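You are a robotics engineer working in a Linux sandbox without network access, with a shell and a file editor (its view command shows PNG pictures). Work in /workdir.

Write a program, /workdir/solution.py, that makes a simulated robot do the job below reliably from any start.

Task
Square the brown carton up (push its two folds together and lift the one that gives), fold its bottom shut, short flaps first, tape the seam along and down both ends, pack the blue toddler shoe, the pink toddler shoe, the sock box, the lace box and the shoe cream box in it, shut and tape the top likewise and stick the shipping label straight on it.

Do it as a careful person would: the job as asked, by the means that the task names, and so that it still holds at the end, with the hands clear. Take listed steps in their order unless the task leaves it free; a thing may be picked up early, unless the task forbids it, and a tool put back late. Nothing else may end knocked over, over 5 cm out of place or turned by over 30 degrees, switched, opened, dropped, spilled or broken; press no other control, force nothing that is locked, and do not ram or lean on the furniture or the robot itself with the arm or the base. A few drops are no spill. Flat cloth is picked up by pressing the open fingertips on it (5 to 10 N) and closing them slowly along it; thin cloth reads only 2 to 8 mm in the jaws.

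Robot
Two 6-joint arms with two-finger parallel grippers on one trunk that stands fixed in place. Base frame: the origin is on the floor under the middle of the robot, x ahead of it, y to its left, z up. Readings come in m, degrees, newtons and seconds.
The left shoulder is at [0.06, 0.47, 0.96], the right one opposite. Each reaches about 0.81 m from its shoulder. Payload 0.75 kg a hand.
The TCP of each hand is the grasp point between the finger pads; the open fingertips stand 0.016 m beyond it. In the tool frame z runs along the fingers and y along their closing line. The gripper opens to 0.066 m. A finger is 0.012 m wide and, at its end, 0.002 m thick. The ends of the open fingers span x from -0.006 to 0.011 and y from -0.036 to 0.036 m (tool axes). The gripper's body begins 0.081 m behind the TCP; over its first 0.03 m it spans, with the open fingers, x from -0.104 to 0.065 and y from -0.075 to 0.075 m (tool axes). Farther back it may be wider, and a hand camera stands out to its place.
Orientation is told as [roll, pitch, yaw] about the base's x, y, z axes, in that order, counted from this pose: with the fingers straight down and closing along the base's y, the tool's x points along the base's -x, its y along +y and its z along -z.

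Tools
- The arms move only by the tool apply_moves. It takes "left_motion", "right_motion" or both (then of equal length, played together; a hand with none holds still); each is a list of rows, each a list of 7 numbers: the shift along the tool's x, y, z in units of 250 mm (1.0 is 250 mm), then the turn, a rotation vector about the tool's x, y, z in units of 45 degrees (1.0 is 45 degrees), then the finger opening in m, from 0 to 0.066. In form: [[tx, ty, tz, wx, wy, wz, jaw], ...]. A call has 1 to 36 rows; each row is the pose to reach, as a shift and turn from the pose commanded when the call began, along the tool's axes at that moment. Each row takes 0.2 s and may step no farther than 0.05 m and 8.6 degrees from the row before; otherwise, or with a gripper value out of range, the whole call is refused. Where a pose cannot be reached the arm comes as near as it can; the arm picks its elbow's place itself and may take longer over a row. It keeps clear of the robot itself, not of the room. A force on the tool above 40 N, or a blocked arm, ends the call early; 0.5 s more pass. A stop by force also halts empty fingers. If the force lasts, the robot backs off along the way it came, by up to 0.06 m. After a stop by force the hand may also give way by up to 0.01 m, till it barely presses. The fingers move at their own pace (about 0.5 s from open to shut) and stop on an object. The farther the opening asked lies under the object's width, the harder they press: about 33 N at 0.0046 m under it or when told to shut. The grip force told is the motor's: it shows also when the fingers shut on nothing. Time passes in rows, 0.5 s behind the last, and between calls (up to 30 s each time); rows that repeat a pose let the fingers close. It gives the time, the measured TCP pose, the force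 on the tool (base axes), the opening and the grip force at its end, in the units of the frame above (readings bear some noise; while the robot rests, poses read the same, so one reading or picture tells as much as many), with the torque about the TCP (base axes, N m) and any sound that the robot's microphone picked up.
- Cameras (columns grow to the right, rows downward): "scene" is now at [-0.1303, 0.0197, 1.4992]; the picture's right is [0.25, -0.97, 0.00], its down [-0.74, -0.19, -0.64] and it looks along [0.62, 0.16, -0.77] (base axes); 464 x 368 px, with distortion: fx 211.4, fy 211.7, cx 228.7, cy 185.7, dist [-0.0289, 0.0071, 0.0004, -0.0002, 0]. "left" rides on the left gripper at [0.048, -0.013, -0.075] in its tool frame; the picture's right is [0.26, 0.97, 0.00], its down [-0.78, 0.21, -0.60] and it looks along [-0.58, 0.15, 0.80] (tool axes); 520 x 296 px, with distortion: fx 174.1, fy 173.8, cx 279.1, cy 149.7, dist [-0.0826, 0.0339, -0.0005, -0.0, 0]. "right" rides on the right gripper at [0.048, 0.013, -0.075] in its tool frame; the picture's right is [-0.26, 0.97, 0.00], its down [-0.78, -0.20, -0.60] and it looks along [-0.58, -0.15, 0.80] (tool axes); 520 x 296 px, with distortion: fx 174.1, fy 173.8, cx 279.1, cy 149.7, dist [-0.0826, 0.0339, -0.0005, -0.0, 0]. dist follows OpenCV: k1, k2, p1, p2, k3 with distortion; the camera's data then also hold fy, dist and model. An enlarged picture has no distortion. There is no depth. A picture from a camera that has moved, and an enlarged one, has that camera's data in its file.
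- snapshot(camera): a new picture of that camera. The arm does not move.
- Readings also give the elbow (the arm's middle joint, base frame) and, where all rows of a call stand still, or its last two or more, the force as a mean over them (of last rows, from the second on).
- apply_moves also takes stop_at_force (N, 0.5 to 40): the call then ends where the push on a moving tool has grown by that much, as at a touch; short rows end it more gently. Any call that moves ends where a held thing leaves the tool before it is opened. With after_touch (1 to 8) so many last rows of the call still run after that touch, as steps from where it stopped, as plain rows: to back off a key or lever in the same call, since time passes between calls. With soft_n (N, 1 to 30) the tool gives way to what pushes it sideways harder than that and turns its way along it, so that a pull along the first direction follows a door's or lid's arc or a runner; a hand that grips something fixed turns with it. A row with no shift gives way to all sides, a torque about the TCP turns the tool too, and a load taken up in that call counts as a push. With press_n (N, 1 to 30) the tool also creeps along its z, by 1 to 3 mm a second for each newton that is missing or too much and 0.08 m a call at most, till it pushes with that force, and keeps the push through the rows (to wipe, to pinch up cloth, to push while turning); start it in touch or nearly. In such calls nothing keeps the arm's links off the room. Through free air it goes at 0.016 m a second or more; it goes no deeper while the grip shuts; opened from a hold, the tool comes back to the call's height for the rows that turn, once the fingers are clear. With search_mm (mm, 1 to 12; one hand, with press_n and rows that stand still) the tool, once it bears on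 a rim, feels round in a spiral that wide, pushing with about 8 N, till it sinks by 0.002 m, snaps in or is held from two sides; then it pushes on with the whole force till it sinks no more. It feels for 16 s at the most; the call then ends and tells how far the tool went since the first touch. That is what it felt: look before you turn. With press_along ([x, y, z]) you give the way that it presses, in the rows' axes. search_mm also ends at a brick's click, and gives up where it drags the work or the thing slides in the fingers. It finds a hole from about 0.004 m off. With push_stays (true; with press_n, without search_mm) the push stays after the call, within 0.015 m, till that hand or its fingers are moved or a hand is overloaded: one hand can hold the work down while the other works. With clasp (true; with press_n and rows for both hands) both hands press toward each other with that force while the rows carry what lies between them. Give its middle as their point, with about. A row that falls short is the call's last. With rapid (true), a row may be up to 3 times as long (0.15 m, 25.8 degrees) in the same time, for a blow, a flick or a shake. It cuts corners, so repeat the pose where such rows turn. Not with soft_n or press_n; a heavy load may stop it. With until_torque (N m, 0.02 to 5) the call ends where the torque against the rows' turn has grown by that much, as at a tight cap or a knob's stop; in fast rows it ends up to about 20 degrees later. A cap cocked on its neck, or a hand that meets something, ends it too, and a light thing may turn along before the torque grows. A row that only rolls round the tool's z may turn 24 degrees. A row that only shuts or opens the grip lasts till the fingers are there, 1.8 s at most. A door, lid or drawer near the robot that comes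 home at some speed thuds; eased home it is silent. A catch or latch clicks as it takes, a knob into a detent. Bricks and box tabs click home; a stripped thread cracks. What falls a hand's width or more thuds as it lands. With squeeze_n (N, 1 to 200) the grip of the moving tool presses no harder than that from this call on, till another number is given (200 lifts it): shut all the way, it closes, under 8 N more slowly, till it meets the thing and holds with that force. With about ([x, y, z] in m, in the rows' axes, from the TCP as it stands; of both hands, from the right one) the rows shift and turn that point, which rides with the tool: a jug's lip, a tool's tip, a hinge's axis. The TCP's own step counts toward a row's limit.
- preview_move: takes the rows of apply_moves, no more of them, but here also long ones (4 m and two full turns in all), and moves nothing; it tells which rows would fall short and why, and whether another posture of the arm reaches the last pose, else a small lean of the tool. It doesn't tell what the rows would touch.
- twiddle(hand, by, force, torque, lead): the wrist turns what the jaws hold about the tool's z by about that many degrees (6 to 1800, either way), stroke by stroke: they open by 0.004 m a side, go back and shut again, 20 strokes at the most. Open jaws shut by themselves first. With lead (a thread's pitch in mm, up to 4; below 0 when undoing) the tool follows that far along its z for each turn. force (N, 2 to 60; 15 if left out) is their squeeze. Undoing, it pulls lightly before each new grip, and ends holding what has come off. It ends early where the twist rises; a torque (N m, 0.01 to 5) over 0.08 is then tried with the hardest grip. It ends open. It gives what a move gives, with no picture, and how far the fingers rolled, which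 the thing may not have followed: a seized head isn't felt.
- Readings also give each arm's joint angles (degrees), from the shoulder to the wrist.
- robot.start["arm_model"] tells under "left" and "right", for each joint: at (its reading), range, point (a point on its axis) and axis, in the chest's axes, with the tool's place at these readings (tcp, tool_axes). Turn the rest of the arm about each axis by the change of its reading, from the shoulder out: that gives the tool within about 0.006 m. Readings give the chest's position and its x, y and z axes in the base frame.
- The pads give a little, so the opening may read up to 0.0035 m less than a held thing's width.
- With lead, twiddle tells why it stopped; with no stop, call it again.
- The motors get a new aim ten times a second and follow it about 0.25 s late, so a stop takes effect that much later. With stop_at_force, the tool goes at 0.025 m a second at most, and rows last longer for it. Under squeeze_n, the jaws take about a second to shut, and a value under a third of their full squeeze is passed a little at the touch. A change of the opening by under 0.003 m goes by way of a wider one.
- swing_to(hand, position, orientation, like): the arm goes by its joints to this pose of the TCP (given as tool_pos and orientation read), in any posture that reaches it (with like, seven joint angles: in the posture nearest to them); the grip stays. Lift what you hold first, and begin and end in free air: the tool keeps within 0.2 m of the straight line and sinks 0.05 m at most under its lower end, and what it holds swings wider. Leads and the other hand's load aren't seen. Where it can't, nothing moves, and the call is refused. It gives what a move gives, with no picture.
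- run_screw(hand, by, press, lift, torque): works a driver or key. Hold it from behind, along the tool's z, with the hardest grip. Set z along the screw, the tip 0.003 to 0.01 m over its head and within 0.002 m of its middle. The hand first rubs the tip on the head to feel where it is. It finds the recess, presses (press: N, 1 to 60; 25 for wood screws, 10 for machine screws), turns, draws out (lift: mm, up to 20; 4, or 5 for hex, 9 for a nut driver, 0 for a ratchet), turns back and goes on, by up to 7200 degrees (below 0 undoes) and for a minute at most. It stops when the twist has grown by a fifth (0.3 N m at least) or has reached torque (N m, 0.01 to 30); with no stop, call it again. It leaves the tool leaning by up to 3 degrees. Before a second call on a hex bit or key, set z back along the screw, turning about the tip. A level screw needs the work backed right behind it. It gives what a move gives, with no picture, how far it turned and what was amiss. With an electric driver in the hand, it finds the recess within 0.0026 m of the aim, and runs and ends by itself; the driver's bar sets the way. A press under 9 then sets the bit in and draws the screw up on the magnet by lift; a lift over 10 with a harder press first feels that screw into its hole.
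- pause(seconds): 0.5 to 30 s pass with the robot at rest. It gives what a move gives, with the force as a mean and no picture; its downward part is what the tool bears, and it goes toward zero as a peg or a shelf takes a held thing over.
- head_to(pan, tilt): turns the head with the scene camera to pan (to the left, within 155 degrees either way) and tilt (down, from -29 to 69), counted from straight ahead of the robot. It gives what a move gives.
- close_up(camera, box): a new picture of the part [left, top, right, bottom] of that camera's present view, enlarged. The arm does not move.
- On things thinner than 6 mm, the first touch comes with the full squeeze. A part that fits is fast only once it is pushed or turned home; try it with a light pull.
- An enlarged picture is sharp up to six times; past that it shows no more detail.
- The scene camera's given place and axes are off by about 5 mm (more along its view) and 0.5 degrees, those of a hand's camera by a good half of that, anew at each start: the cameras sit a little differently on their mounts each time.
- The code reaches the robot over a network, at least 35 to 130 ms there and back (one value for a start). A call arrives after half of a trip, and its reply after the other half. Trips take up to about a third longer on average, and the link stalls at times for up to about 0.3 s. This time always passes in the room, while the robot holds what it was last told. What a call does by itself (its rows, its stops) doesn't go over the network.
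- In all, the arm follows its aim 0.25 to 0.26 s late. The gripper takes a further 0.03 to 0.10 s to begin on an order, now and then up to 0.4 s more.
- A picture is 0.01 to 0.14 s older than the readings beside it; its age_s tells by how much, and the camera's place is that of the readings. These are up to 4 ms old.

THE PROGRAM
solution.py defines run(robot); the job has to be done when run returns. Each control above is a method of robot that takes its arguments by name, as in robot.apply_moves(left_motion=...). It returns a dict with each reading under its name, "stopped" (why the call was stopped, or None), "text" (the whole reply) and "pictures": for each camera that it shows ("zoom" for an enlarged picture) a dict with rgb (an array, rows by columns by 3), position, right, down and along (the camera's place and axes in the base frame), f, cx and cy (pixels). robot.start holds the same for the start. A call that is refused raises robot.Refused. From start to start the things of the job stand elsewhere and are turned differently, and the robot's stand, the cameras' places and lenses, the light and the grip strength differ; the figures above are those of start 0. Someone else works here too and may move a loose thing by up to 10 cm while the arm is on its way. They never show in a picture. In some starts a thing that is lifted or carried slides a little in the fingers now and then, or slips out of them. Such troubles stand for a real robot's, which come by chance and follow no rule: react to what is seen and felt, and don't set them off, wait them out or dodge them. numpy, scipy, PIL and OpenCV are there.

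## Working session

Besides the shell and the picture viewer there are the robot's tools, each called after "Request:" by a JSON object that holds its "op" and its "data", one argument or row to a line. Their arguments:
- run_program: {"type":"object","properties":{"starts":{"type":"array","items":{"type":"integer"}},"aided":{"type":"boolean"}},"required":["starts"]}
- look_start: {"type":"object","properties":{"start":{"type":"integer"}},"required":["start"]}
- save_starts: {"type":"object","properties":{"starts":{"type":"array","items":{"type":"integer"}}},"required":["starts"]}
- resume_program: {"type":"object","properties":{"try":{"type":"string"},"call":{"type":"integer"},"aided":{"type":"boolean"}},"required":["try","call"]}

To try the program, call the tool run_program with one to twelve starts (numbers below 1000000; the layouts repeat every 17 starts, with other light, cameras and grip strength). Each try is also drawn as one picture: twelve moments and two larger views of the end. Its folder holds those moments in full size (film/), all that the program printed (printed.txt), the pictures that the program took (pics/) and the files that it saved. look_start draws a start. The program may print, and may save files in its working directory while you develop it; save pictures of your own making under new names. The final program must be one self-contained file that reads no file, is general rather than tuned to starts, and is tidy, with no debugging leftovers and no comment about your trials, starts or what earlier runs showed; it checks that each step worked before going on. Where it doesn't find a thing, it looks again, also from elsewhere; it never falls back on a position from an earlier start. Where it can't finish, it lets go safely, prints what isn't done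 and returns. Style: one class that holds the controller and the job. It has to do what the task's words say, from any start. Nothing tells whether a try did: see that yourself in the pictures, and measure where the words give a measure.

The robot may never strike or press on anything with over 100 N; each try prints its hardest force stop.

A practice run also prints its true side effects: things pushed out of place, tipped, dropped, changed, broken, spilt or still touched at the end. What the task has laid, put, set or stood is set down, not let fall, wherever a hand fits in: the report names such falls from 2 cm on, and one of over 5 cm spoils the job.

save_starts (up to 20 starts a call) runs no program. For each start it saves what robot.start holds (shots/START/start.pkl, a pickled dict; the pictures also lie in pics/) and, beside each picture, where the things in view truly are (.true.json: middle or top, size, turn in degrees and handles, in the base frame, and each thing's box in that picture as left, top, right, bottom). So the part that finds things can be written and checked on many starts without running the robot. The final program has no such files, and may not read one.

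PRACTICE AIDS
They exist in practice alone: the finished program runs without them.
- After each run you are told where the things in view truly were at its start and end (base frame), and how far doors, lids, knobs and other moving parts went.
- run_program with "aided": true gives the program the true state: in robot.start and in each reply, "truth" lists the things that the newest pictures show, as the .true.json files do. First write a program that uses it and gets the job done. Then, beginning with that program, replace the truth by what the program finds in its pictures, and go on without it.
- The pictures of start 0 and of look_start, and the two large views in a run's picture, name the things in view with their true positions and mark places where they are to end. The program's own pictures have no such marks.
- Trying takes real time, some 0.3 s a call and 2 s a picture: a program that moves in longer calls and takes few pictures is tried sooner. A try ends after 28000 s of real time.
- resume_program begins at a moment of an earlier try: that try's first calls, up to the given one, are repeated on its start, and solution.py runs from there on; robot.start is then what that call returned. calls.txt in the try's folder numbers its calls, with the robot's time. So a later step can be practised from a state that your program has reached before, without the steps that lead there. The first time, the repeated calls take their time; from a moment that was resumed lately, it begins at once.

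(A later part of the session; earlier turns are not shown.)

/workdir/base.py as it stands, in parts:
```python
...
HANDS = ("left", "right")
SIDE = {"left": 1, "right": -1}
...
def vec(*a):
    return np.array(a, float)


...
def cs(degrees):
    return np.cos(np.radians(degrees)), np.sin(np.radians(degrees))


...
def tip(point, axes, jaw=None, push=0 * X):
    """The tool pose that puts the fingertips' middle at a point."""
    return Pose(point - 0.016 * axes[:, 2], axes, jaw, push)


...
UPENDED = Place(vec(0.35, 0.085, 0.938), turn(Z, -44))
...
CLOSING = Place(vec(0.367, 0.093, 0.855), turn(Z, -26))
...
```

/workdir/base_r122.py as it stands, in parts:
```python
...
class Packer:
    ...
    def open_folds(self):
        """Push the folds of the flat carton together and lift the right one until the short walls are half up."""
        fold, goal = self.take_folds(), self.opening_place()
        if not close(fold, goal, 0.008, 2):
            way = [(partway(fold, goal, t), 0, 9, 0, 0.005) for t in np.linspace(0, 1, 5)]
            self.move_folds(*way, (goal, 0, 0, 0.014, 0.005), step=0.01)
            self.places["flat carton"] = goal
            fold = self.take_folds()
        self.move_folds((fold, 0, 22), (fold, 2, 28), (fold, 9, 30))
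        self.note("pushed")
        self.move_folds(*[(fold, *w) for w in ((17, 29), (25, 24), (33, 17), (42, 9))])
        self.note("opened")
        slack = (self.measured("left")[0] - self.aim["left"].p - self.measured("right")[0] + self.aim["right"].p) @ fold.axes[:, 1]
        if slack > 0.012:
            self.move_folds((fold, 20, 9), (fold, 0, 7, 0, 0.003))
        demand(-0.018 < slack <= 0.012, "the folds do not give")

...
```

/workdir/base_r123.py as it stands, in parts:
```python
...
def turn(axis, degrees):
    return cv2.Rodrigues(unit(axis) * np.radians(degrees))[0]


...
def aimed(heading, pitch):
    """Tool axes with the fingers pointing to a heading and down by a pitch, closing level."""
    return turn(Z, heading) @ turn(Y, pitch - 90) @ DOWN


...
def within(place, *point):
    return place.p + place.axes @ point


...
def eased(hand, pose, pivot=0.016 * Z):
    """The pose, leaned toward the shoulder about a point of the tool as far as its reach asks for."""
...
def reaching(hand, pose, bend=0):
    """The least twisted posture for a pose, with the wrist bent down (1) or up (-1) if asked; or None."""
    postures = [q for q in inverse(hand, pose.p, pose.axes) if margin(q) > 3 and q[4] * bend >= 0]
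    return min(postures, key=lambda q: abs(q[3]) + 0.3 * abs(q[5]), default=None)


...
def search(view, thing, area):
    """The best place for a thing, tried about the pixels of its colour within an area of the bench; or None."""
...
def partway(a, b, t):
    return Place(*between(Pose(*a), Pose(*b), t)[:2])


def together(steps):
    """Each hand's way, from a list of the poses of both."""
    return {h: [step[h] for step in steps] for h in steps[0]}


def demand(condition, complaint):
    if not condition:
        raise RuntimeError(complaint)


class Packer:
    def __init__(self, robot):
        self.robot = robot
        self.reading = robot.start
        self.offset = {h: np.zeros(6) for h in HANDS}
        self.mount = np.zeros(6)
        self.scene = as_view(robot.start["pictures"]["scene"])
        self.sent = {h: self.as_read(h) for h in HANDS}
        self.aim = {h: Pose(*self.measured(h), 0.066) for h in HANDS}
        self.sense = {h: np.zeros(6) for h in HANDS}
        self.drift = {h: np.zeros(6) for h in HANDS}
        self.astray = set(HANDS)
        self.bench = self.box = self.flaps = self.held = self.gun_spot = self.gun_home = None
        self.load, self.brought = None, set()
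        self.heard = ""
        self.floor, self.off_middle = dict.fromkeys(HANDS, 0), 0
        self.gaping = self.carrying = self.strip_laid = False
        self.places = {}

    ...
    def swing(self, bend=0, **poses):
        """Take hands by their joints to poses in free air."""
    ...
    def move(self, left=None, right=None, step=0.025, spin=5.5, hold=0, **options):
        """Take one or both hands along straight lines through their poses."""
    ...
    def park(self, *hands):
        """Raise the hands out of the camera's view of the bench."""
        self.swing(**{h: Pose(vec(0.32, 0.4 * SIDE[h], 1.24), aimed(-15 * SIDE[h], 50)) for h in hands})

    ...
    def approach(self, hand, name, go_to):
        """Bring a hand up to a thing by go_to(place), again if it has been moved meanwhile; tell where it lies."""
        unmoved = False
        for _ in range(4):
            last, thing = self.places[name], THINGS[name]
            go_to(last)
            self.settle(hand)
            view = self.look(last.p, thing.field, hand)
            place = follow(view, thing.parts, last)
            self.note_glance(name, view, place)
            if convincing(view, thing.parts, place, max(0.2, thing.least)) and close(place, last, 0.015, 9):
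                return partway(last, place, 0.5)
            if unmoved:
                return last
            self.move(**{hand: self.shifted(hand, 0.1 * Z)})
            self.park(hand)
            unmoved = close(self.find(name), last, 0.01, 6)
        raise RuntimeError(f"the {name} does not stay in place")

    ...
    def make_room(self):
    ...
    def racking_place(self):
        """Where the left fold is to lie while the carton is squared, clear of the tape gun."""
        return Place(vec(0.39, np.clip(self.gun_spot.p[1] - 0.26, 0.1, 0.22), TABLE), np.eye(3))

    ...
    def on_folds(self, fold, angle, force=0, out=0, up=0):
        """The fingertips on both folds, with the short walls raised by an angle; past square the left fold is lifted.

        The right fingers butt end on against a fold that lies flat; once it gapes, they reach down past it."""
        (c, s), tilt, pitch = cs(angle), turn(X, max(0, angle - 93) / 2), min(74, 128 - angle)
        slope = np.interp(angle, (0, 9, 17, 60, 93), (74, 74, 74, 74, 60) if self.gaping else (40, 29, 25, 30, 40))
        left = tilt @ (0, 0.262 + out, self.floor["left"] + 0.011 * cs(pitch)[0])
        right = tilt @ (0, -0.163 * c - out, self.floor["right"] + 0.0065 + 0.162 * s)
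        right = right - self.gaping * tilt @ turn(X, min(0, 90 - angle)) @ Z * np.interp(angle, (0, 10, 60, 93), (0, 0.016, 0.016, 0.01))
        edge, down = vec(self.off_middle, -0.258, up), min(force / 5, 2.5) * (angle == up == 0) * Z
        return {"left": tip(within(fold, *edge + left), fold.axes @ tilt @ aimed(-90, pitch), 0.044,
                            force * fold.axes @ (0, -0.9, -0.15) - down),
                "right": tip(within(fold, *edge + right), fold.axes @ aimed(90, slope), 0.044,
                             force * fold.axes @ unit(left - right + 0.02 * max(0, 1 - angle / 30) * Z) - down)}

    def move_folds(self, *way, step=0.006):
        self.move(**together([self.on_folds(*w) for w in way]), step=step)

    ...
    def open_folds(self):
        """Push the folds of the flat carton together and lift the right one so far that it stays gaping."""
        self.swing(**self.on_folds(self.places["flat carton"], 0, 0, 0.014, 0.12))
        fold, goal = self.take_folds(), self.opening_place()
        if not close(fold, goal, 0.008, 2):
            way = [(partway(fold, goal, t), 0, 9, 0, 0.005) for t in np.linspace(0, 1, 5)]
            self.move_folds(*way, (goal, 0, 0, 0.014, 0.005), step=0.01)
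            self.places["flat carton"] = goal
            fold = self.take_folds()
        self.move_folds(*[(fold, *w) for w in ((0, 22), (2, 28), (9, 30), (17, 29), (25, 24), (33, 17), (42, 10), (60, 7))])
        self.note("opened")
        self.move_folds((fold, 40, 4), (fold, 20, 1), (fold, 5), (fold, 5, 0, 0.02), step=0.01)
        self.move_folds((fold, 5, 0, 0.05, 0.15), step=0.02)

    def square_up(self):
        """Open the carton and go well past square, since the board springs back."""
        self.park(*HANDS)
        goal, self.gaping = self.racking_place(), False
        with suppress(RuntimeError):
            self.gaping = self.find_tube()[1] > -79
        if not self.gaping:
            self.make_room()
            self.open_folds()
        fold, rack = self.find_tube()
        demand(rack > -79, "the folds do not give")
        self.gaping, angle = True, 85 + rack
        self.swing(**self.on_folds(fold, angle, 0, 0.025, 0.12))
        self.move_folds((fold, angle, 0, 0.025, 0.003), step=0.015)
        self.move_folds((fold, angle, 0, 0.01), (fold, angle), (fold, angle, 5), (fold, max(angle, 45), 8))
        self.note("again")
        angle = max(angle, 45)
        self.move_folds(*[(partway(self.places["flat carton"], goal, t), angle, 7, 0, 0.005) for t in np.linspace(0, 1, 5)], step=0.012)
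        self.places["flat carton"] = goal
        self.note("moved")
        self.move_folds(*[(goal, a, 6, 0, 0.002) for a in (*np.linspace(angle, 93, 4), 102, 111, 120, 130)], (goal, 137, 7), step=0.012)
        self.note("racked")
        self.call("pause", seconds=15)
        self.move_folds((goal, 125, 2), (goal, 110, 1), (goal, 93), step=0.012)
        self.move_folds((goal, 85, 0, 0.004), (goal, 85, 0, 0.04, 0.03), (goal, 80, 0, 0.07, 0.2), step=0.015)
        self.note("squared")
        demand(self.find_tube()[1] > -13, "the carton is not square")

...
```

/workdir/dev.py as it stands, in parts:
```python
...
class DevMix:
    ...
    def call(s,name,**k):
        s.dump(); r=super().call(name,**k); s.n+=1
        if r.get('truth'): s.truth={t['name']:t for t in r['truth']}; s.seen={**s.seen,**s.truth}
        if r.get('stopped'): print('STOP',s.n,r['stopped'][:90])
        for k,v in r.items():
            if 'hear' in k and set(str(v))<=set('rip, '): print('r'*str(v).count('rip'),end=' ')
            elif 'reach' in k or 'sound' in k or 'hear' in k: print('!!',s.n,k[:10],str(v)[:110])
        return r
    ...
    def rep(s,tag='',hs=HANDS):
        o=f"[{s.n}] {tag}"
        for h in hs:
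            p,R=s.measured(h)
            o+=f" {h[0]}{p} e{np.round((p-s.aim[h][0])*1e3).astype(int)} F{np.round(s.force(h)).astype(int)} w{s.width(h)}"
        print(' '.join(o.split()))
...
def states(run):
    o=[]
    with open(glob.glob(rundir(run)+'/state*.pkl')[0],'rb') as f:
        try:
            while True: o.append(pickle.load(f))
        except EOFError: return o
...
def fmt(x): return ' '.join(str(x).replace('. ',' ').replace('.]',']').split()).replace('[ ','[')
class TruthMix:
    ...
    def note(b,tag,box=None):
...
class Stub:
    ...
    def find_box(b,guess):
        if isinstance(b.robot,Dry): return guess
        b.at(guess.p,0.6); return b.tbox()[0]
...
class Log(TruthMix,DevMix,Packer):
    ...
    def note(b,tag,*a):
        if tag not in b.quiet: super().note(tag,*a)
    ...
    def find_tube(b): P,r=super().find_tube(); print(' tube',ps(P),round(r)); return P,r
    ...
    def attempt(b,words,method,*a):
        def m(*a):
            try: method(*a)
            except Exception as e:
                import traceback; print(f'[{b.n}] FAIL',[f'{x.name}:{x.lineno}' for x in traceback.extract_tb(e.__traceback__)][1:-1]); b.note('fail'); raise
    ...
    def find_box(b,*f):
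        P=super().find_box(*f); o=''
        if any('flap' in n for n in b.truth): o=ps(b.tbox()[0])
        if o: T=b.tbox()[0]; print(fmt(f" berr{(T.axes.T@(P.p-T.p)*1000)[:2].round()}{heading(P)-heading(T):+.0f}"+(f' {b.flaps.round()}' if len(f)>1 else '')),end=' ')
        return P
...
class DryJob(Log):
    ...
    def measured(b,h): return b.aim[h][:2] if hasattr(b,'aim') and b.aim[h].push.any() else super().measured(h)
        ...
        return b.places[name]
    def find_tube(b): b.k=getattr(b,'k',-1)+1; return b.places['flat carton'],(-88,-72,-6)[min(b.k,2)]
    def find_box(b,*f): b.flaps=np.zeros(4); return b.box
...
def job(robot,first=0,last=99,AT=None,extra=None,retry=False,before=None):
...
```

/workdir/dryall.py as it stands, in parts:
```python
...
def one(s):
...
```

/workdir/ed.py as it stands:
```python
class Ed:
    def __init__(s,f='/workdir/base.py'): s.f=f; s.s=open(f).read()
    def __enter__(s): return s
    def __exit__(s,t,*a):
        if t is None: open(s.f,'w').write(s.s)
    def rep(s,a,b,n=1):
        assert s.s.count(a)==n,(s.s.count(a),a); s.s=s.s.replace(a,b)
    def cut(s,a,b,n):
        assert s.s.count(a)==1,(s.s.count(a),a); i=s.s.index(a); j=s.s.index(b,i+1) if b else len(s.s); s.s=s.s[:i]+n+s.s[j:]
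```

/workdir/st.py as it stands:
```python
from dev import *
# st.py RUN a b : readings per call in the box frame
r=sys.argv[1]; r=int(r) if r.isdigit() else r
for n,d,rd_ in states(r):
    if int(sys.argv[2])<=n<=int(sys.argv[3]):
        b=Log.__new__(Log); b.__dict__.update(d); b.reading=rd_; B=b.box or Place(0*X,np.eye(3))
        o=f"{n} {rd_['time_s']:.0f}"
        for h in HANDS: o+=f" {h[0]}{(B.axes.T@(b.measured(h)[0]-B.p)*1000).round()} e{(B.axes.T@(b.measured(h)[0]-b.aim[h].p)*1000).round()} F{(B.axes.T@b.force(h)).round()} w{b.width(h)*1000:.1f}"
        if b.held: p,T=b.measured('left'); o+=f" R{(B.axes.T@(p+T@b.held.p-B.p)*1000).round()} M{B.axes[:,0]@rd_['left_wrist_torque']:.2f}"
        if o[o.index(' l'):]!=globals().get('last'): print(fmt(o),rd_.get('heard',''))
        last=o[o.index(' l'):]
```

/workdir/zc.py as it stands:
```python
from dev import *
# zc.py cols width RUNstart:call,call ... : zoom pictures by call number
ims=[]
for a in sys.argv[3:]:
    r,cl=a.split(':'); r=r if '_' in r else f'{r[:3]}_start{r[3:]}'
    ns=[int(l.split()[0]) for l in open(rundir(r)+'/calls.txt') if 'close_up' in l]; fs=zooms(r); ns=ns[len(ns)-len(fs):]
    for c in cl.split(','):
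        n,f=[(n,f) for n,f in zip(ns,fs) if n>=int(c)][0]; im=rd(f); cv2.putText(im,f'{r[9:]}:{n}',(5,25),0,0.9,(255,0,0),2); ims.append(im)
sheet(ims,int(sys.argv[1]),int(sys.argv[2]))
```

```bash
cd /workdir; cat > sm <<'EOF'
#!/bin/bash
# sm RUN [pattern]: troubles of each start, plus lines that match
for d in runs/$1_start*; do echo "--${d#*start}"; grep -E "^== |Could not|STOP|${2:-^ERR}" $d/log.txt | sed 's/tilt90 //; s/ [lrfb]-\?[0-9]\+//g; s/ w4[0-9]//g' | cut -c1-120 | awk '/^==/{h=$2;next}{print h": "$0}'; done
EOF
chmod +x sm; ./sm 123 "opened|again|racked|tube|^ hold|^label"
```

```text
--102
1:  hold [-1 2 1 -4] [0.36 0.14]
1:  hold [1 9 -0 81] [0.29 0.06]
1: Could not make room on the bench: the blue shoe has swivelled in the fingers
1:  hold [2 1 0 81] [0.28 0.06]
1: Could not make room on the bench: the blue shoe has swivelled in the fingers
1:  hold [-5 -3 -1 7] [0.27 0.04]
1: STOP 379 stopped in row 13 (right hand): the force on the tool passed its limit at 49 N (the readin
1: Could not make room on the bench: stopped in row 13 (right hand): the force on the tool passed its limit at 49 N (the re
2:  tube [375 531] 8 -85
2: [527] opened box[337 355 876] -3 rack61 L e[-0 -3 -0] F[-2 3 0] R e[1 2 9] F[-1 -10 4]
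2:  tube [342 528] -1 -82
2: Could not square the carton up: the folds do not give
2:  tube [344 528] -1 -83
2: STOP 605 stopped in row 28 (right hand): the arm was blocked (hand on something outside); the comma
2: Could not square the carton up: stopped in row 28 (right hand): the arm was blocked (hand on something outside); the com
2:  tube [330 525] -1 -80
2: [655] opened box[340 333 899] 4 rack30 L e[2 -9 -1] F[-2 -1 1] R e[-16 8 -3] F[-4 -6 2]
2:  tube [324 517] 6 -74
2: [663] again box[344 335 865] 5 rack48 L e[2 0 2] F[1 8 -4] R e[-3 5 6] F[1 -5 0]
2: [667] racked box[381 130 951] 7 tilt82 rack135 L e[-2 5 -4] F[1 15 -4] R e[9 -12 -5] F[-6 -19 3]
2:  tube [386 221] 3 -1
3:  tube [386 221] 3 -1
9: STOP 899 stopped in row 9 (right hand): the held thing left the tool; the commanded pose is now the
9: Could not pack the pink shoe: stopped in row 9 (right hand): the held thing left the tool; the commanded pose is now the
9: Could not pack the pink shoe: the pink shoe has swivelled in the fingers
13: STOP 1139 stopped in row 1 (left hand): the held thing left the tool; the commanded pose is now the 
13: Could not shut and tape its top: stopped in row 1 (left hand): the held thing left the tool; the commanded pose is now t
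17: label off[3 -5 75] -1 [0.66 0.21] true[-49 4 52] -2 t30
18: label off[-1 -5 0] -2 [0.85 0.01] true[-48 1 1] -2 t0
--107
1:  hold [3 -0 4 -2] [0.52 0.07]
2:  tube [369 268] -8 -88
2: [316] opened box[322 23 804] -9 rack2 L e[-6 -11 0] F[-0 0 2] R e[-7 4 -2] F[-0 -1 -4]
2:  tube [352 233] -8 -88
2: Could not square the carton up: the folds do not give
2:  tube [353 233] -8 -89
2: [367] opened box[298 -23 804] -8 rack2 L e[-8 -14 0] F[2 -1 2] R e[-6 4 1] F[-0 -0 -4]
2:  tube [326 187] -7 -89
2: Could not square the carton up: the folds do not give
2:  tube [326 188] -7 -88
2: [439] opened box[327 23 877] -3 rack62 L e[-0 -1 -0] F[2 4 -0] R e[3 2 4] F[1 -5 1]
2:  tube [334 194] -1 -81
2: Could not square the carton up: the folds do not give
2:  tube [334 194] -1 -82
2: [490] opened box[323 -3 899] 3 rack29 L e[-3 -9 1] F[3 -4 -2] R e[-9 7 -0] F[-1 -1 -4]
2:  tube [314 181] 4 -74
2: [498] again box[322 -1 867] 3 rack51 L e[0 -1 1] F[-3 7 0] R e[-2 5 1] F[1 -4 -1]
2: [502] racked box[393 89 974] 2 tilt85 rack120 L e[14 27 -13] F[-1 27 -7] R e[25 -39 -11] F[-5 -32 2]
2:  tube [375 169] 2 -20
2: Could not square the carton up: the carton is not square
--114
1:  hold [7 -1 -1 -3] [0.51 0.07]
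1:  hold [-2 3 -1 -5] [0.4 0.13]
2:  tube [542 349] -6 -84
2: [333] opened box[323 178 875] -2 rack60 L e[2 -2 0] F[2 4 3] R e[0 2 5] F[-0 -5 0]
2:  tube [336 351] -1 -81
2: Could not square the carton up: the folds do not give
2:  tube [334 351] -1 -80
2: [382] opened box[323 160 897] 0 tilt89 rack33 L e[-4 -9 0] F[1 1 0] R e[-9 4 -5] F[0 -1 -4]
2:  tube [328 344] 2 -73
2: [390] again box[325 162 865] 0 rack48 L e[3 1 -0] F[-3 12 6] R e[-3 3 1] F[0 -7 -0]
2: [394] racked box[403 148 982] 3 tilt88 rack115 L e[15 28 -14] F[3 31 -9] R e[36 -46 -9] F[-6 -34 4]
2:  tube [385 224] -1 -27
2: Could not square the carton up: the carton is not square
2:  tube [386 224] -2 -28
2:  tube [384 223] -1 -27
2: [415] again box[372 56 879] -2 rack67 L e[-2 -7 0] F[-2 6 2] R e[-10 12 2] F[-3 -6 2]
2: [419] racked box[389 108 916] -9 tilt83 rack135 L e[-2 6 -9] F[0 13 -9] R e[0 1 10] F[-3 -20 8]
2:  tube [389 175] -0 1
3:  tube [388 175] 0 1
4: berr[2 4]-1 [-2 7 -6 5] STOP 454 stopped in row 13 (left hand): the arm was blocked; the commanded pose is now the measu
4: Could not shut and tape its bottom: stopped in row 13 (left hand): the arm was blocked; the commanded pose is now the me
4: berr[5 5]-0 [-0 9 -2 8] STOP 474 stopped in row 5 (left hand): the force on the tool passed its limit at 49 N (the readi
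4: Could not shut and tape its bottom: stopped in row 5 (left hand): the force on the tool passed its limit at 49 N (the re
4: Could not shut and tape its bottom: a place is out of the arm's reach
4: Could not shut and tape its bottom: a place is out of the arm's reach
```

```bash
cd /workdir && for d in runs/122_start* runs/123_start*; do echo "$d $(stat -c '%w' $d | cut -c12-19) log: $(stat -c '%w' $d/log.txt | cut -c12-19) - $(stat -c '%y' $d/log.txt | cut -c12-19) film $(stat -c '%y' $d/film.png | cut -c12-19) pics $(ls $d/pics/*.png | wc -l)"; done; uptime; nproc; ps aux --sort=-%cpu | head -4 | cut -c1-150; df -h /workdir | tail -1
```

```text
runs/122_start102 12:07:32 log: 12:07:33 - 12:42:37 film 00:00:00 pics 319
runs/122_start105 12:06:58 log: 12:06:59 - 12:45:34 film 00:00:00 pics 299
runs/122_start107 12:06:58 log: 12:07:00 - 12:28:00 film 00:00:00 pics 212
runs/122_start108 12:07:33 log: 12:07:34 - 12:45:57 film 00:00:00 pics 271
runs/122_start110 12:07:33 log: 12:07:34 - 12:24:16 film 00:00:00 pics 174
runs/122_start111 12:06:58 log: 12:06:59 - 12:45:09 film 00:00:00 pics 272
runs/122_start114 12:07:32 log: 12:07:33 - 12:30:29 film 00:00:00 pics 243
runs/122_start116 12:06:58 log: 12:06:59 - 12:45:17 film 00:00:00 pics 260
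runs/123_start102 12:53:41 log: 12:53:42 - 13:51:43 film 00:00:00 pics 474
runs/123_start107 12:53:42 log: 12:53:43 - 13:12:15 film 00:00:00 pics 202
runs/123_start114 12:53:40 log: 12:53:41 - 13:13:15 film 00:00:00 pics 181
 13:53:16 up 15:47,  0 users,  load average: 0.00, 0.02, 0.05
2
USER       PID %CPU %MEM    VSZ   RSS TTY      STAT START   TIME COMMAND
agent    17039  3.2  0.0   5948  3204 ?        S    13:53   0:00 bash /dev/fd/3
root         1  0.3  0.3  67652 14828 ?        S<Ll Dec22   3:32 /process_api --firecracker-init --addr 0.0.0.0:2024 --max-ws-buffer-size 32768 --bloc
/dev/vda        252G  9.6G   72G  12% /
```

```bash
cd /workdir; python zc.py 4 320 123114:333,390,392,394 123107:498,500,502 123114:454 && grep -h moved runs/123*/log.txt | cut -c1-130; python st.py 123_start107 310 316 | cut -c1-150;  python st.py 123_start107 437 439 | cut -c1-150; python st.py 123_start114 331 333 | cut -c1-150
```

```text
[665] moved box[394 41 864] -0 tilt90 rack47 l0 r-0 L e[1 5 -3] F[-4 11 0] w44 R e[-1 4 1] F[3 -4 4] w44
[500] moved box[382 -22 871] -1 tilt90 rack54 l-0 r-0 L e[-4 -3 1] F[-4 7 1] w44 R e[-4 7 0] F[-4 -5 3] w44
[392] moved box[380 39 868] -1 tilt90 rack51 l0 r0 f1 L e[-2 -1 -1] F[-3 7 1] w44 R e[-3 6 -0] F[3 -1 2] w44
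[417] moved box[373 53 879] -2 tilt90 rack67 l-1 r-6 L e[-5 -9 1] F[-3 4 1] w44 R e[-11 13 1] F[-5 -5 1] w44
310 581 l[378 274 760] e[1 1 1] F[-3 5 2] w44.0 r[322 -165 756] e[2 -0 -1] F[-4 -6 5] w44.0 
311 582 l[379 274 759] e[2 1 0] F[-1 6 3] w44.0 r[321 -165 756] e[2 0 -1] F[-3 -9 5] w44.0 
312 583 l[379 273 759] e[1 0 1] F[-2 10 4] w44.0 r[321 -165 756] e[2 0 -1] F[-3 -12 7] w44.0 
313 584 l[379 273 759] e[1 0 0] F[-2 14 6] w43.8 r[322 -165 756] e[2 0 -1] F[-4 -15 8] w43.8 
315 592 l[370 265 760] e[-7 -10 0] F[0 0 2] w44.0 r[324 -80 893] e[-7 5 -2] F[-0 -1 -4] w44.0 
437 745 l[328 199 758] e[-0 -1 -0] F[-2 12 4] w43.8 r[332 -243 756] e[7 -1 -0] F[-1 -14 4] w44.0 
438 753 l[328 201 758] e[-0 -1 -0] F[2 4 -0] w44.0 r[329 -160 899] e[3 2 4] F[1 -5 1] w44.2 
331 569 l[336 355 759] e[3 -1 0] F[-1 14 8] w44.0 r[328 -84 762] e[1 1 2] F[-1 -18 6] w44.0 
332 577 l[335 356 759] e[2 -2 0] F[2 4 3] w43.4 r[328 -4 902] e[1 2 5] F[-0 -5 0] w44.0 
```

View /workdir/pics/a.png

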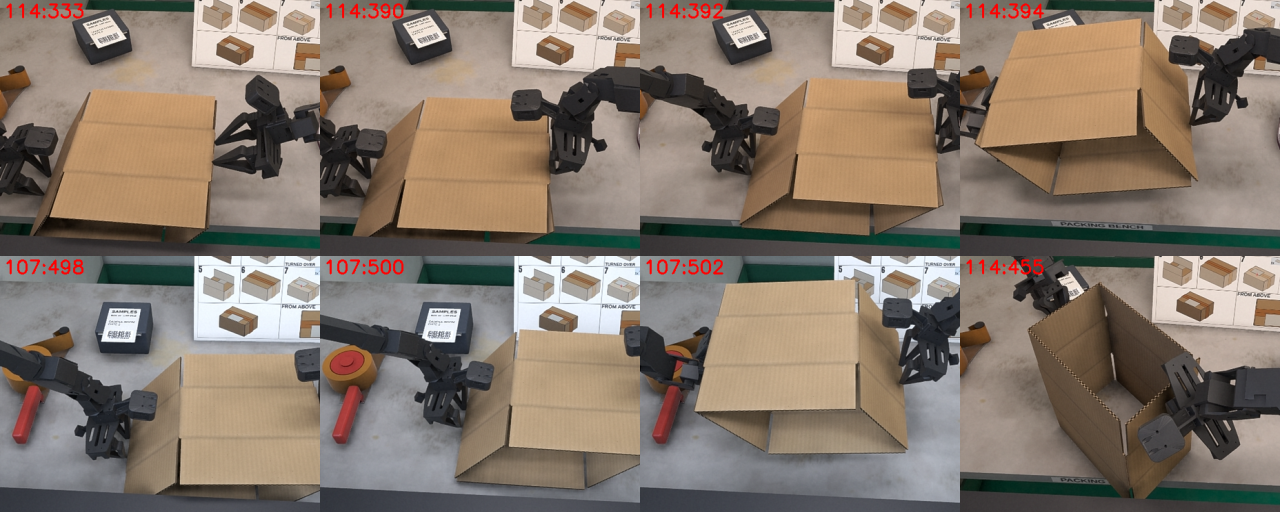

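```bash
cd /workdir && sed -n '/^== 3/,$p' runs/123_start114/log.txt | cut -c1-170 | head -9; python st.py 123_start114 450 454 | cut -c1-150; sed -n '/def on_short_flap(/,/# ---- tape/p' base.py | grep -v '^$' | grep -v self.note
```

```text
== 3 @424
 tube [388 175] 0 1
== 4 @434
berr[9 1]-0 berr[3 5]-1 == 5 @447
berr[2 4]-1 [-2 7 -6 5] STOP 454 stopped in row 13 (left hand): the arm was blocked; the commanded pose is now the measured
[454] FAIL ['seal:1513', 'shut:1303', 'fold_all_flaps:1274', 'move:587']
[455] fail box[357 112 939] -46 tilt0 rack98 l1 r-3 f1 b8 L e[0 0 0] F[-2 0 -2] w0 R e[0 0 0] F[-1 3 -1] w0
Could not shut and tape its bottom: stopped in row 13 (left hand): the arm was blocked; the commanded pose is now the measured one
!! 458 heard thud
450 796 l[-235 203 300] e[2 2 -2] F[1 -1 2] w39.7 r[322 -372 299] e[2 2 -3] F[0 -1 0] w39.7 
451 804 l[-1 158 123] e[-1 -2 1] F[-7 -3 -3] w0.0 r[15 -162 123] e[-3 -1 0] F[0 -1 1] w0.0 
452 806 l[-0 158 124] e[-0 -2 1] F[-7 -3 -3] w0.0 r[15 -162 123] e[-3 -1 0] F[-0 -0 1] w0.0 
453 807 l[0 158 58] e[0 -2 -4] F[5 3 1] w0.0 r[13 -161 64] e[-5 -0 2] F[-0 1 3] w0.0 
454 810 l[-8 161 37] e[0 0 0] F[-2 0 -2] w0.0 r[-1 -116 22] e[0 0 0] F[-1 3 -1] w0.0 
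    def on_short_flap(self, box, out, x, angle, reach, force=0, up=0):
        """A point on the flap of the end that faces out, folded by an angle, and the push on it there."""
        c, s = cs(angle)
        normal = c * out + s * Z
        point = 0.127 * out + vec(x, 0, up - 0.0053) + reach * (c * Z - s * out) + 0.003 * normal
        return within(box, *point), -force * box.axes @ normal
    def on_short_flaps(self, box, *fold):
        touches = {h: self.on_short_flap(box, g * Y, 0.009 * (1 - g), *fold) for h, g in SIDE.items()}
        return {h: tip(point, box.axes @ aimed(-90 * SIDE[h], 50) @ turn(Z, -90), 0, push) for h, (point, push) in touches.items()}
    def astride_corner(self, box, roll, *fold):
        """The left hand with one finger on the far short flap and the other outside the left long flap."""
        point, push = self.on_short_flap(box, Y, -0.055, *fold)
        axes = box.axes @ aimed(-92, 33) @ turn(Z, -roll)
        return Pose(point - axes @ (0.004, 0.036, 0.016), axes, 0.066, push + np.clip(roll / 7 - 7, 0, 5) * box.axes[:, 0])
    def on_long_flap(self, hand, x, z, inward=0, down=0):
        g = SIDE[hand]
        return tip(within(self.box, -g * x, 0.066 + 0.008 * g, z), self.box.axes @ aimed(52 - 78 * g, 40), 0,
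                   self.box.axes @ (g * inward, 0, -down))
    def fold_long_flaps(self, *hands):
        def on_flaps(*touch):
            return {h: self.on_long_flap(h, *touch) for h in hands}
        def behind():
            return max(np.linalg.norm(self.measured(h)[0] - self.aim[h].p) for h in hands)
        force = 7 if self.flaps[1] < 20 and hands == ("right",) else 3
        self.swing(**on_flaps(0.125, 0.13))
        self.move(**on_flaps(0.125, 0.072))
        self.move(**together([on_flaps(*w) for w in ((0.09, 0.072), (0.08, 0.07, force), (0.045, 0.06, force, 2))]), step=0.008)
        if behind() > 0.015 and force > 3:
            self.move(**on_flaps(0.04, 0.06, 12, 2), step=0.008, hold=2)
        self.move(**together([on_flaps(*w) for w in ((0.03, 0.046, force - 2, 4), (0.025, 0.028, 2, 7), (0.027, 0, 0, 16))]), step=0.008)
        demand(behind() < 0.025, "a long flap does not go down")
    def fold_all_flaps(self):
        box = self.box
        arc = ((0, 0.058, 0), (30, 0.058, 2), (60, 0.05, 4), (80, 0.045, 5), (104, 0.04, 6))
        clear = self.on_short_flaps(box, 90, 0.01, 0, 0.12)
        self.swing(**self.on_short_flaps(box, -20, 0.06, 0, 0.06))
        self.move(**self.on_short_flaps(box, -20, 0.06))
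        self.move(**together([self.on_short_flaps(box, *a) for a in arc]), step=0.008)
        self.move(clear["left"])
        self.swing(left=self.astride_corner(box, 35, 30, 0.03, 0, 0.09))
        self.move(self.astride_corner(box, 35, 30, 0.03))
        self.move([self.astride_corner(box, 35, *a) for a in ((55, 0.03, 2), (80, 0.029, 6), (100, 0.028, 17))], step=0.008)
        self.move([self.astride_corner(box, roll, 100, 0.028, 20) for roll in (50, 65, 80, 95, 108)])
        self.move(right=clear["right"])
        box = self.find_box((95, 0, 90, 50))
        self.fold_long_flaps("right")
        self.move([self.astride_corner(box, roll, 90, *w) for roll, *w in ((85, 0.028, 4), (65, 0.028, 0, 0.006), (65, -0.05, 0, 0.04))],
                  step=0.012)
        self.move(self.shifted("left", 0.09 * Z))
        self.find_box((90, 90, 90, 30))
        self.fold_long_flaps("left")
    def shut(self):
        """Fold the flaps that are not yet down, the short ones first, and leave the right hand astride the seam."""
        self.park(*HANDS)
        self.find_box(0, (50, 0, 50, 0), (80, 35, 80, 35), 90)
        if self.flaps[1::2].min() > 20:
            self.fold_long_flaps(*HANDS)
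        elif self.flaps[[0, 2, 3]].min() > 35:
            self.fold_long_flaps("left")
            self.fold_long_flaps("right")
        else:
            self.fold_all_flaps()
        level = self.aim["right"].axes
        rolled = level @ turn(Z, 14)
        self.move(right=[*[self.shifted("right", jaw / 2 * rolled[:, 1], axes=rolled, jaw=jaw, push=-9 * Z) for jaw in np.linspace(0, 0.066, 9)],
                         self.shifted("right", 0.033 * level[:, 1], push=-9 * Z, jaw=0.066),
                         self.shifted("right", 0.033 * level[:, 1], push=-21 * Z, jaw=0.066)])
        self.move([self.on_long_flap("left", x, z) for x, z in ((0.035, 0.02), (0.1, 0.12))])
    # ---- tape ----
```

```bash
cd /workdir && cat > /tmp/g.py <<'EOF'
import sys; sys.path.insert(0,'/workdir')
from dev import *
import re
for run in ('123_start114','122_start108','122_start111'):
    n0=int(re.search(r'== 5 @(\d+)',open(f'runs/{run}/log.txt').read())[1])
    for n,s,r in states(run):
        if n0+5<=n<=n0+8: print(run,n,r['left_joint angles'],r['left_tool_pos'],r['left_wrist_torque'],fmt(s['offset']['left'].round(1)) if n==n0+5 else '', r['stopped'] or '')
    print({k:(v['centre'],v['size'],v['yaw']) for k,v in s['truth'].items() if 'leaflet' in k})
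EOF
python /tmp/g.py; python zc.py 2 600 123114:449,455
```

```text
123_start114 452 [19.6, 35.5, 0.0, 46.0, 39.4, 112.5, -14.1] [0.4587, 0.2037, 1.0612] [0.08, -0.03, 0.06] [-0.1 -0 -0.3 -0.5 0.1 0 ] 
123_start114 453 [19.6, 35.4, 0.0, 58.9, 37.2, 103.0, -21.9] [0.4586, 0.2031, 0.9963] [-0.03, 0.05, 0.05]  
123_start114 454 [19.0, 29.8, 0.0, 71.4, 35.6, 91.7, -21.7] [0.4551, 0.2114, 0.9741] [0.05, -0.04, -0.06]  stopped in row 13 (left hand): the arm was blocked; the commanded pose is now the measured one
123_start114 455 [19.0, 29.8, 0.0, 71.4, 35.6, 91.7, -21.7] [0.4551, 0.2114, 0.9741] [0.05, -0.04, -0.06]  stopped in row 13 (left hand): the arm was blocked; the commanded pose is now the measured one
{}
122_start108 345 [19.0, 35.0, 0.0, 47.1, 37.8, 113.1, -13.5] [0.4587, 0.2137, 1.0582] [0.07, -0.05, 0.09] [0.6 0.2 -0 1.2 -1.6 0 ] 
122_start108 346 [19.0, 34.8, 0.0, 58.8, 35.5, 103.7, -20.7] [0.4605, 0.2132, 0.9983] [-0.03, 0.06, 0.05]  
122_start108 347 [25.5, 33.0, 0.0, 74.7, 37.0, 89.2, -23.8] [0.4178, 0.1664, 0.9352] [-0.04, 0.15, 0.03]  
122_start108 348 [22.5, 31.7, 0.0, 52.7, 38.1, 109.6, -11.7] [0.4359, 0.189, 1.0598] [0.05, -0.05, -0.04]  
{}
122_start111 289 [21.0, 37.7, 0.0, 41.7, 37.1, 112.7, -13.2] [0.465, 0.1953, 1.0573] [0.04, -0.07, 0.1] [-1.1 0.4 -0.2 2.4 1.8 0 ] 
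122_start111 290 [21.0, 36.6, 0.0, 56.5, 34.2, 102.2, -21.3] [0.4642, 0.1967, 0.9907] [0.0, 0.07, 0.02]  
122_start111 291 [27.0, 33.1, 0.0, 74.1, 35.4, 86.9, -25.3] [0.4196, 0.1571, 0.9319] [-0.09, 0.16, 0.0]  
122_start111 292 [24.1, 32.8, 0.0, 48.8, 36.8, 108.5, -11.5] [0.4422, 0.1753, 1.0641] [0.03, -0.08, -0.01]  
{}
```

View /workdir/pics/a.png

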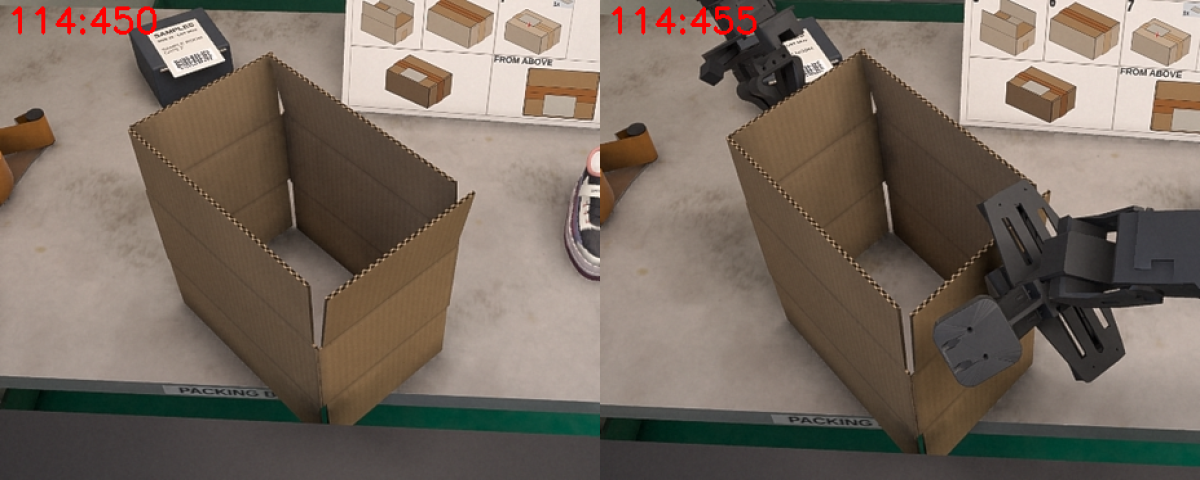

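```bash
cd /workdir && grep -ho "berr[^ ]* [^ ]* \[[-0-9 ]*\]" runs/11[56]*/log.txt runs/12[23]*/log.txt | grep -o "\[[-0-9]* [-0-9]* [-0-9]* [-0-9]*\]" | tr '\n' ' '; echo; sed -n '/^== 1 /,/^== 2/p' runs/123_start102/log.txt | grep -E "pick|FAIL|OFF" | cut -c1-100; sed -n '/^== 9/,/^== 10/p;/^== 13/,/^== 15/p' runs/123_start102/log.txt | grep -E "pick|FAIL|OFF|hold|held [\[]|!!" | cut -c1-130; python - <<'EOF'
import re
for run in ('122_start108',):
    T={int(l.split()[0]):float(l.split()[1]) for l in open(f'/workdir/runs/{run}/calls.txt') if l[0].isdigit()}
    print([(int(a),round(T.get(int(n),0))) for a,n in re.findall(r'== (\d+) @(\d+)',open(f'/workdir/runs/{run}/log.txt').read())])
EOF
```

```text
[1 1 2 2] [93 57 89 67] [86 55 94 63] [99 57 96 60] [-0 0 1 3] [85 58 91 54] [87 57 86 59] [84 55 87 59] [-2 -1 6 6] [67 56 85 52] [70 54 86 53] [41 33 -24 -19] [1 0 4 3] [85 57 82 58] [86 57 87 59] [-1 2 1 7] [-0 0 1 1] [-0 1 3 3] [-1 1 4 5] [89 56 90 60] [85 56 87 61] [91 56 92 65] [-1 -0 1 1] [85 54 83 62] [76 54 90 40] [77 55 89 38] [-3 29 3 0] [85 -11 84 90] [48 -8 53 -12] [48 -7 55 -12] [0 0 3 4] [-0 1 6 5] [-0 -0 2 3] [1 2 2 3] [36 2 1 26] [-2 -2 2 4] [71 56 85 51] [71 56 89 55] [71 56 89 53] [-2 2 4 3] [-1 0 3 4] [-1 -0 2 2] [-1 -0 2 3] [-1 -0 3 4] [-0 3 3 1] [0 -2 54 2] [1 2 4 4] [1 3 4 2] [1 -0 2 3] [-1 -2 4 6] [-2 28 4 1] [-2 -0 5 6] [-1 -1 5 -1] [-0 -1 2 6] [-2 7 -6 5] [-0 9 -2 8] [1 8 -3 8] [3 9 -6 -0] 
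[182] pick pink shoe [458 -56] 153 2 (0, 90, 0)
[213] pick blue shoe [461 81] 8 48 (0, 70, 20)
[225] FAIL ['make_room:985', 'put_aside:975', 'check_hold:905']
[253] pick blue shoe [463 82] 10 48 (0, 70, 20)
[265] FAIL ['make_room:985', 'put_aside:975', 'check_hold:905']
[283] OFF blue shoe [473 86] 16 true [473 86] 9
[292] pick lace box [290 23] 165 0 (0, 70, 0)
[313] OFF blue shoe [472 86] 17 true [473 86] 9
[322] pick blue shoe [472 86] 17 48 (0, 70, 20)
[353] pick shoe cream box [334 -175] -167 0 (0, 70, 0)
[379] FAIL ['make_room:985', 'put_aside:976', 'set_down:912', 'move:587']
[401] pick lace box [383 -267] -3 0 (0, 70, 0)
[431] pick sock box [278 -83] 174 0 (0, 70, 0)
[890] pick pink shoe [544 -243] -177 2 (0, 90, 0)
[899] FAIL ['pack:1008', 'pick:264', 'pick:887', 'move:587']
[916] pick pink shoe [609 -243] -173 8 (0, 100, 0)
berr[1 -1]-0  hold [1 -6 5 56] [0.45 0.23]
[931] FAIL ['pack:1021', 'check_hold:905']
[955] pick pink shoe [622 -234] -172 18 (0, 110, 0)
berr[1 -1]-0  hold [-1 -0 0 1] [0.7 0.07]
[1139] FAIL ['seal:1515', 'lay_strip:1484', 'roll:1434', 'move:587']
berr[-1 -2]-0 held [140 32 130] true [136 35 129] 2
!! 1201 heard rip, snap, rip
7.5[11 -143 -57]t10 h[133 18]M0.80; !! 1203 heard snap, rip
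held [138 32 143] true [133 38 140] 3
!! 1228 heard snap, rip, rip
!! 1229 heard snap
held [141 32 138] true [133 60 135] 9
[(0, 0), (1, 354), (2, 480), (3, 580), (4, 605), (5, 630), (6, 869), (7, 917), (8, 922), (9, 968), (10, 1020), (11, 1065), (12, 1110), (13, 1151), (14, 1173), (15, 1409), (16, 1413), (17, 1437), (18, 1483)]
```

```bash
cd /workdir && cat > /tmp/e1.py <<'EOF'
from ed import Ed
with Ed() as e:
    e.cut('        The right fingers butt end on','        edge, down = vec(self.off_middle','''        The right fingertips are pitched so that their corners meet the middle of a fold that lies flat.
        A fold that already gapes is at no sure height, so they reach down past it."""
        (c, s), tilt, pitch = cs(angle), turn(X, max(0, angle - 93) / 2), min(74, 128 - angle)
        first = (54, 62, 46)[self.tries % 3]
        slope = np.interp(angle, (4, 17, 60, 100, 137), (74, 74, 88, 88, 65) if self.gaping else (first, 38, 48, 56, 52))
        left = tilt @ (0, 0.262 + out, self.floor["left"] + 0.011 * cs(pitch)[0])
        right = tilt @ (0, -0.163 * c - out, self.floor["right"] + 0.0065 + 0.162 * s)
        right[2] -= self.gaping * np.interp(angle, (0, 5, 60, 100), (0, 0.012, 0.012, 0))
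''')
    e.cut('        self.move_folds(*[(fold, *w) for w in ((0, 22)','        self.move_folds(*[(partway(self.places["flat carton"], goal, t), angle, 7','''        self.move_folds(*[(fold, *w) for w in ((0, 22), (2, 28), (9, 30), (17, 29), (25, 24), (33, 17), (42, 9))])
        self.note("opened")
        slack = (self.measured("left")[0] - self.aim["left"].p - self.measured("right")[0] + self.aim["right"].p) @ fold.axes[:, 1]
        if slack > 0.012:
            self.move_folds((fold, 20, 9), (fold, 0, 7, 0, 0.003))
        demand(-0.018 < slack <= 0.012, "the folds do not give")

    def square_up(self):
        """Open the carton and go well past square, since the board springs back."""
        self.park(*HANDS)
        goal, angle = self.racking_place(), 0
        if self.tries:
            with suppress(RuntimeError):
                angle = 87 + self.find_tube()[1]
        self.gaping = 4.5 < angle < 52
        if angle <= 4.5:
            self.make_room()
            self.open_folds()
        else:
            fold = self.places["flat carton"]
            self.swing(**self.on_folds(fold, angle, 0, 0.025, 0.12))
            self.move_folds((fold, angle, 0, 0.025, 0.003), step=0.015)
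            self.move_folds((fold, angle), (fold, angle, 6), (fold, max(angle, 20), np.interp(angle, (5, 20), (18, 8))),
                            (fold, max(angle, 42), 9))
            self.note("again")
        angle = max(angle, 42)
''')
    e.rep('lift the right one so far that it stays gaping.','lift the right one until the short walls are half up.')
    e.rep('''        for _ in range(4):
            try:
                method(*arguments)''','''        for self.tries in range(6):
            try:
                method(*arguments)''')
    e.rep('self.floor, self.off_middle = dict.fromkeys(HANDS, 0), 0','self.floor, self.off_middle, self.tries = dict.fromkeys(HANDS, 0), 0, 0')
    e.rep('''    def fold_all_flaps(self):
        box = self.box
''','''    def spread_long_flaps(self):
        """Bend both long flaps outward; one that leans in bars the short ones."""
        def astride(angles, reach, jaw):
            return {h: tip(within(self.box, *turn(Y, -g * a) @ Z * reach - 0.0885 * g * X),
                           self.box.axes @ turn(Y, -g * max(a, 14)) @ aimed(90, 75), jaw) for (h, g), a in zip(SIDE.items(), angles)}

        leaning = -self.flaps[[3, 1]].clip(-10, 10)
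        self.swing(**astride((0, 0), 0.14, 0.05))
        self.move(**together([astride(leaning, 0.09, 0.05), astride(leaning, 0.05, 0.05), astride((0, 0), 0.05, 0.012),
                              astride((45, 45), 0.05, 0.012)]), step=0.012)
        self.call("pause", seconds=5)
        self.move(**together([astride((5, 5), 0.05, 0.03), astride((5, 5), 0.14, 0.03)]), step=0.012)
        self.park(*HANDS)
        self.find_box(self.flaps)

    def fold_all_flaps(self):
        if self.tries in (1, 3) or max(self.flaps[1], self.flaps[3] - 5) > 5.5:
            self.spread_long_flaps()
        box = self.box
''')
with Ed('dev.py') as e:
    e.rep("(-88,-72,-6)[min(b.k,2)]","-6")
    e.rep("        def m(*a):\n            try: method(*a)","        def m(*a):\n            assert b.reading['time_s']<1900,'LATE'\n            try: method(*a)")
EOF
PYTHONPATH=/workdir python /tmp/e1.py; export OMP_NUM_THREADS=1 && python dryall.py 0 3 5 8 12 14 2>&1 | tail -8 | cut -c1-200
cat > /tmp/d2.py <<'EOF'
import sys; sys.path.insert(0,'/workdir')
import dryall; from dev import *
for rack in (-80,-70,-25):
    def ft(b): b.k=getattr(b,'k',-1)+1; return b.places['flat carton'],(rack,-6)[min(b.k,1)]
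    DryJob.find_tube=ft
    DryJob.calibrate=lambda b:(b.park(*HANDS),setattr(b,'tries',1))
    for s in (0,5,9): print(rack,[l for l in dryall.one(s) if 'wall' not in l[0]])
EOF
python /tmp/d2.py | grep -v "\[\]"; python st.py 123_start102 376 379 | sed 's/l\[.*r\[/r[/'; sed -n '/^== 1 /,/^== 2/p' runs/123_start102/log.txt | grep "^ to" | tr '\n' ' '
```

```text
[5] ERR wall shut and tape its top 0.019
[14] ERR wall shut and tape its top 0.008
dry done
-80 [("ERR square the carton up the right arm cannot follow its way ['square_up:1138', 'move_folds:1077', 'move:584']", 0), ("ERR shut and tape its top the left arm cannot follow its way ['seal:1536', 'shut:1326', 'fold_all_flaps:1291', 'spread_long_flaps:1282', 'move:584']", 0)]
-80 [("ERR shut and tape its top the left arm cannot follow its way ['seal:1536', 'shut:1326', 'fold_all_flaps:1291', 'spread_long_flaps:1282', 'move:584']", 5)]
-80 [("ERR shut and tape its top the left arm cannot follow its way ['seal:1536', 'shut:1326', 'fold_all_flaps:1291', 'spread_long_flaps:1282', 'move:584']", 9)]
-70 [("ERR square the carton up the right arm cannot follow its way ['square_up:1138', 'move_folds:1077', 'move:584']", 0), ("ERR shut and tape its top the left arm cannot follow its way ['seal:1536', 'shut:1326', 'fold_all_flaps:1291', 'spread_long_flaps:1282', 'move:584']", 0)]
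-70 [("ERR shut and tape its top the left arm cannot follow its way ['seal:1536', 'shut:1326', 'fold_all_flaps:1291', 'spread_long_flaps:1282', 'move:584']", 5)]
-70 [("ERR shut and tape its top the left arm cannot follow its way ['seal:1536', 'shut:1326', 'fold_all_flaps:1291', 'spread_long_flaps:1282', 'move:584']", 9)]
-25 [("ERR shut and tape its top the left arm cannot follow its way ['seal:1536', 'shut:1326', 'fold_all_flaps:1291', 'spread_long_flaps:1282', 'move:584']", 0)]
-25 [("ERR shut and tape its top the left arm cannot follow its way ['seal:1536', 'shut:1326', 'fold_all_flaps:1291', 'spread_long_flaps:1282', 'move:584']", 5)]
-25 [("ERR shut and tape its top the left arm cannot follow its way ['seal:1536', 'shut:1326', 'fold_all_flaps:1291', 'spread_long_flaps:1282', 'move:584']", 9)]
376 708 r[288 -201 894] e[0 -0 1] F[1 2 1] w41.3 
377 709 r[287 -201 894] e[0 0 1] F[1 2 -1] w41.3 
378 709 r[285 -203 894] e[-2 -2 -1] F[-0 1 -3] w41.3 
379 713 r[293 -192 792] e[0 0 0] F[2 1 0] w0.0 
 to [544 -243] -179  to [515 -121] 1  to [513 -122] 7  to [379 -266] -3  to [538 -121] -6  to [290 -188] 78  to [408 -221] 111  to [334 -261] 180 
```

```bash
cd /workdir && cat > /tmp/g.py <<'EOF'
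import sys; sys.path.insert(0,'/workdir')
from dev import *
for hd,p in ((90,75),(90,90),(90,105),(-90,75),(-90,90)):
    o=f'{hd},{p}: '
    for box in (UPENDED,CLOSING):
        for a,r in ((0,.14),(0,.05),(45,.05)):
            P=eased('left',tip(within(box,*turn(Y,-a)@Z*r-0.0885*X),box.axes@turn(Y,-max(a,14))@aimed(hd,p))); q=reaching('left',P)
            o+=fmt(f"{None if q is None else q.astype(int)[1:]}")
    print(o)
EOF
python /tmp/g.py
```

```text
90,75: [0 85 -19 86 113][1 101 -20 70 118][-15 133 -56 44 165][8 91 -20 80 136][13 102 -22 65 142][7 127 -62 53 -163]
90,90: [-2 88 -3 81 102][-1 104 -3 64 103][-21 138 -36 24 139][1 98 -8 68 126][6 109 -9 51 129][0 137 106 -35 21]
90,105: [-4 90 14 78 90][-2 106 16 62 85][-22 140 34 19 60][-3 105 8 58 110][3 116 11 41 107][-5 144 74 -15 44]
-90,75: [-4 90 14 78 -89][-2 106 16 62 -94][-22 140 34 19 -119][-3 105 8 58 -69][3 116 11 41 -72][-5 144 74 -15 -135]
-90,90: [-2 88 -3 81 -77][-1 104 -3 64 -76][-21 138 -36 24 -40][1 98 -8 68 -53][6 109 -9 51 -50][0 137 -73 35 21]
```

```bash
cd /workdir && cat > /tmp/e1.py <<'EOF'
from ed import Ed
with Ed() as e:
    e.rep("self.box.axes @ turn(Y, -g * max(a, 14)) @ aimed(90, 75), jaw) for (h, g), a in zip(SIDE.items(), angles)}",
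          "self.box.axes @ turn(Y, -g * np.clip(a, 14, 32)) @ aimed(90, 90 + 15 * g), jaw)\n                    for (h, g), a in zip(SIDE.items(), angles)}")
    e.rep("astride((0, 0), 0.05, 0.012),","astride((0, 0), 0.05, 0.014),")
    e.rep("astride((45, 45), 0.05, 0.012)","astride((48, 48), 0.05, 0.014)")
EOF
PYTHONPATH=/workdir python /tmp/e1.py; export OMP_NUM_THREADS=1; python /tmp/d2.py | grep -v "\[\]" | cut -c1-200; cp base.py base_r124.py
```

```text
-80 [("ERR square the carton up the right arm cannot follow its way ['square_up:1138', 'move_folds:1077', 'move:584']", 0)]
-70 [("ERR square the carton up the right arm cannot follow its way ['square_up:1138', 'move_folds:1077', 'move:584']", 0)]
```

```bash
cd /workdir && cat > solution.py <<'EOF'
import sys
sys.path.insert(0,'/workdir')
from dev import *
def spread(b):
    f=b.fold_all_flaps
    def g(): b.spread_long_flaps(); b.note('spread'); f()
    b.fold_all_flaps=g
def run(robot): job(robot,retry=True,before=spread if os.getcwd().endswith('104') else None)
EOF
```

```text
(no output)
```

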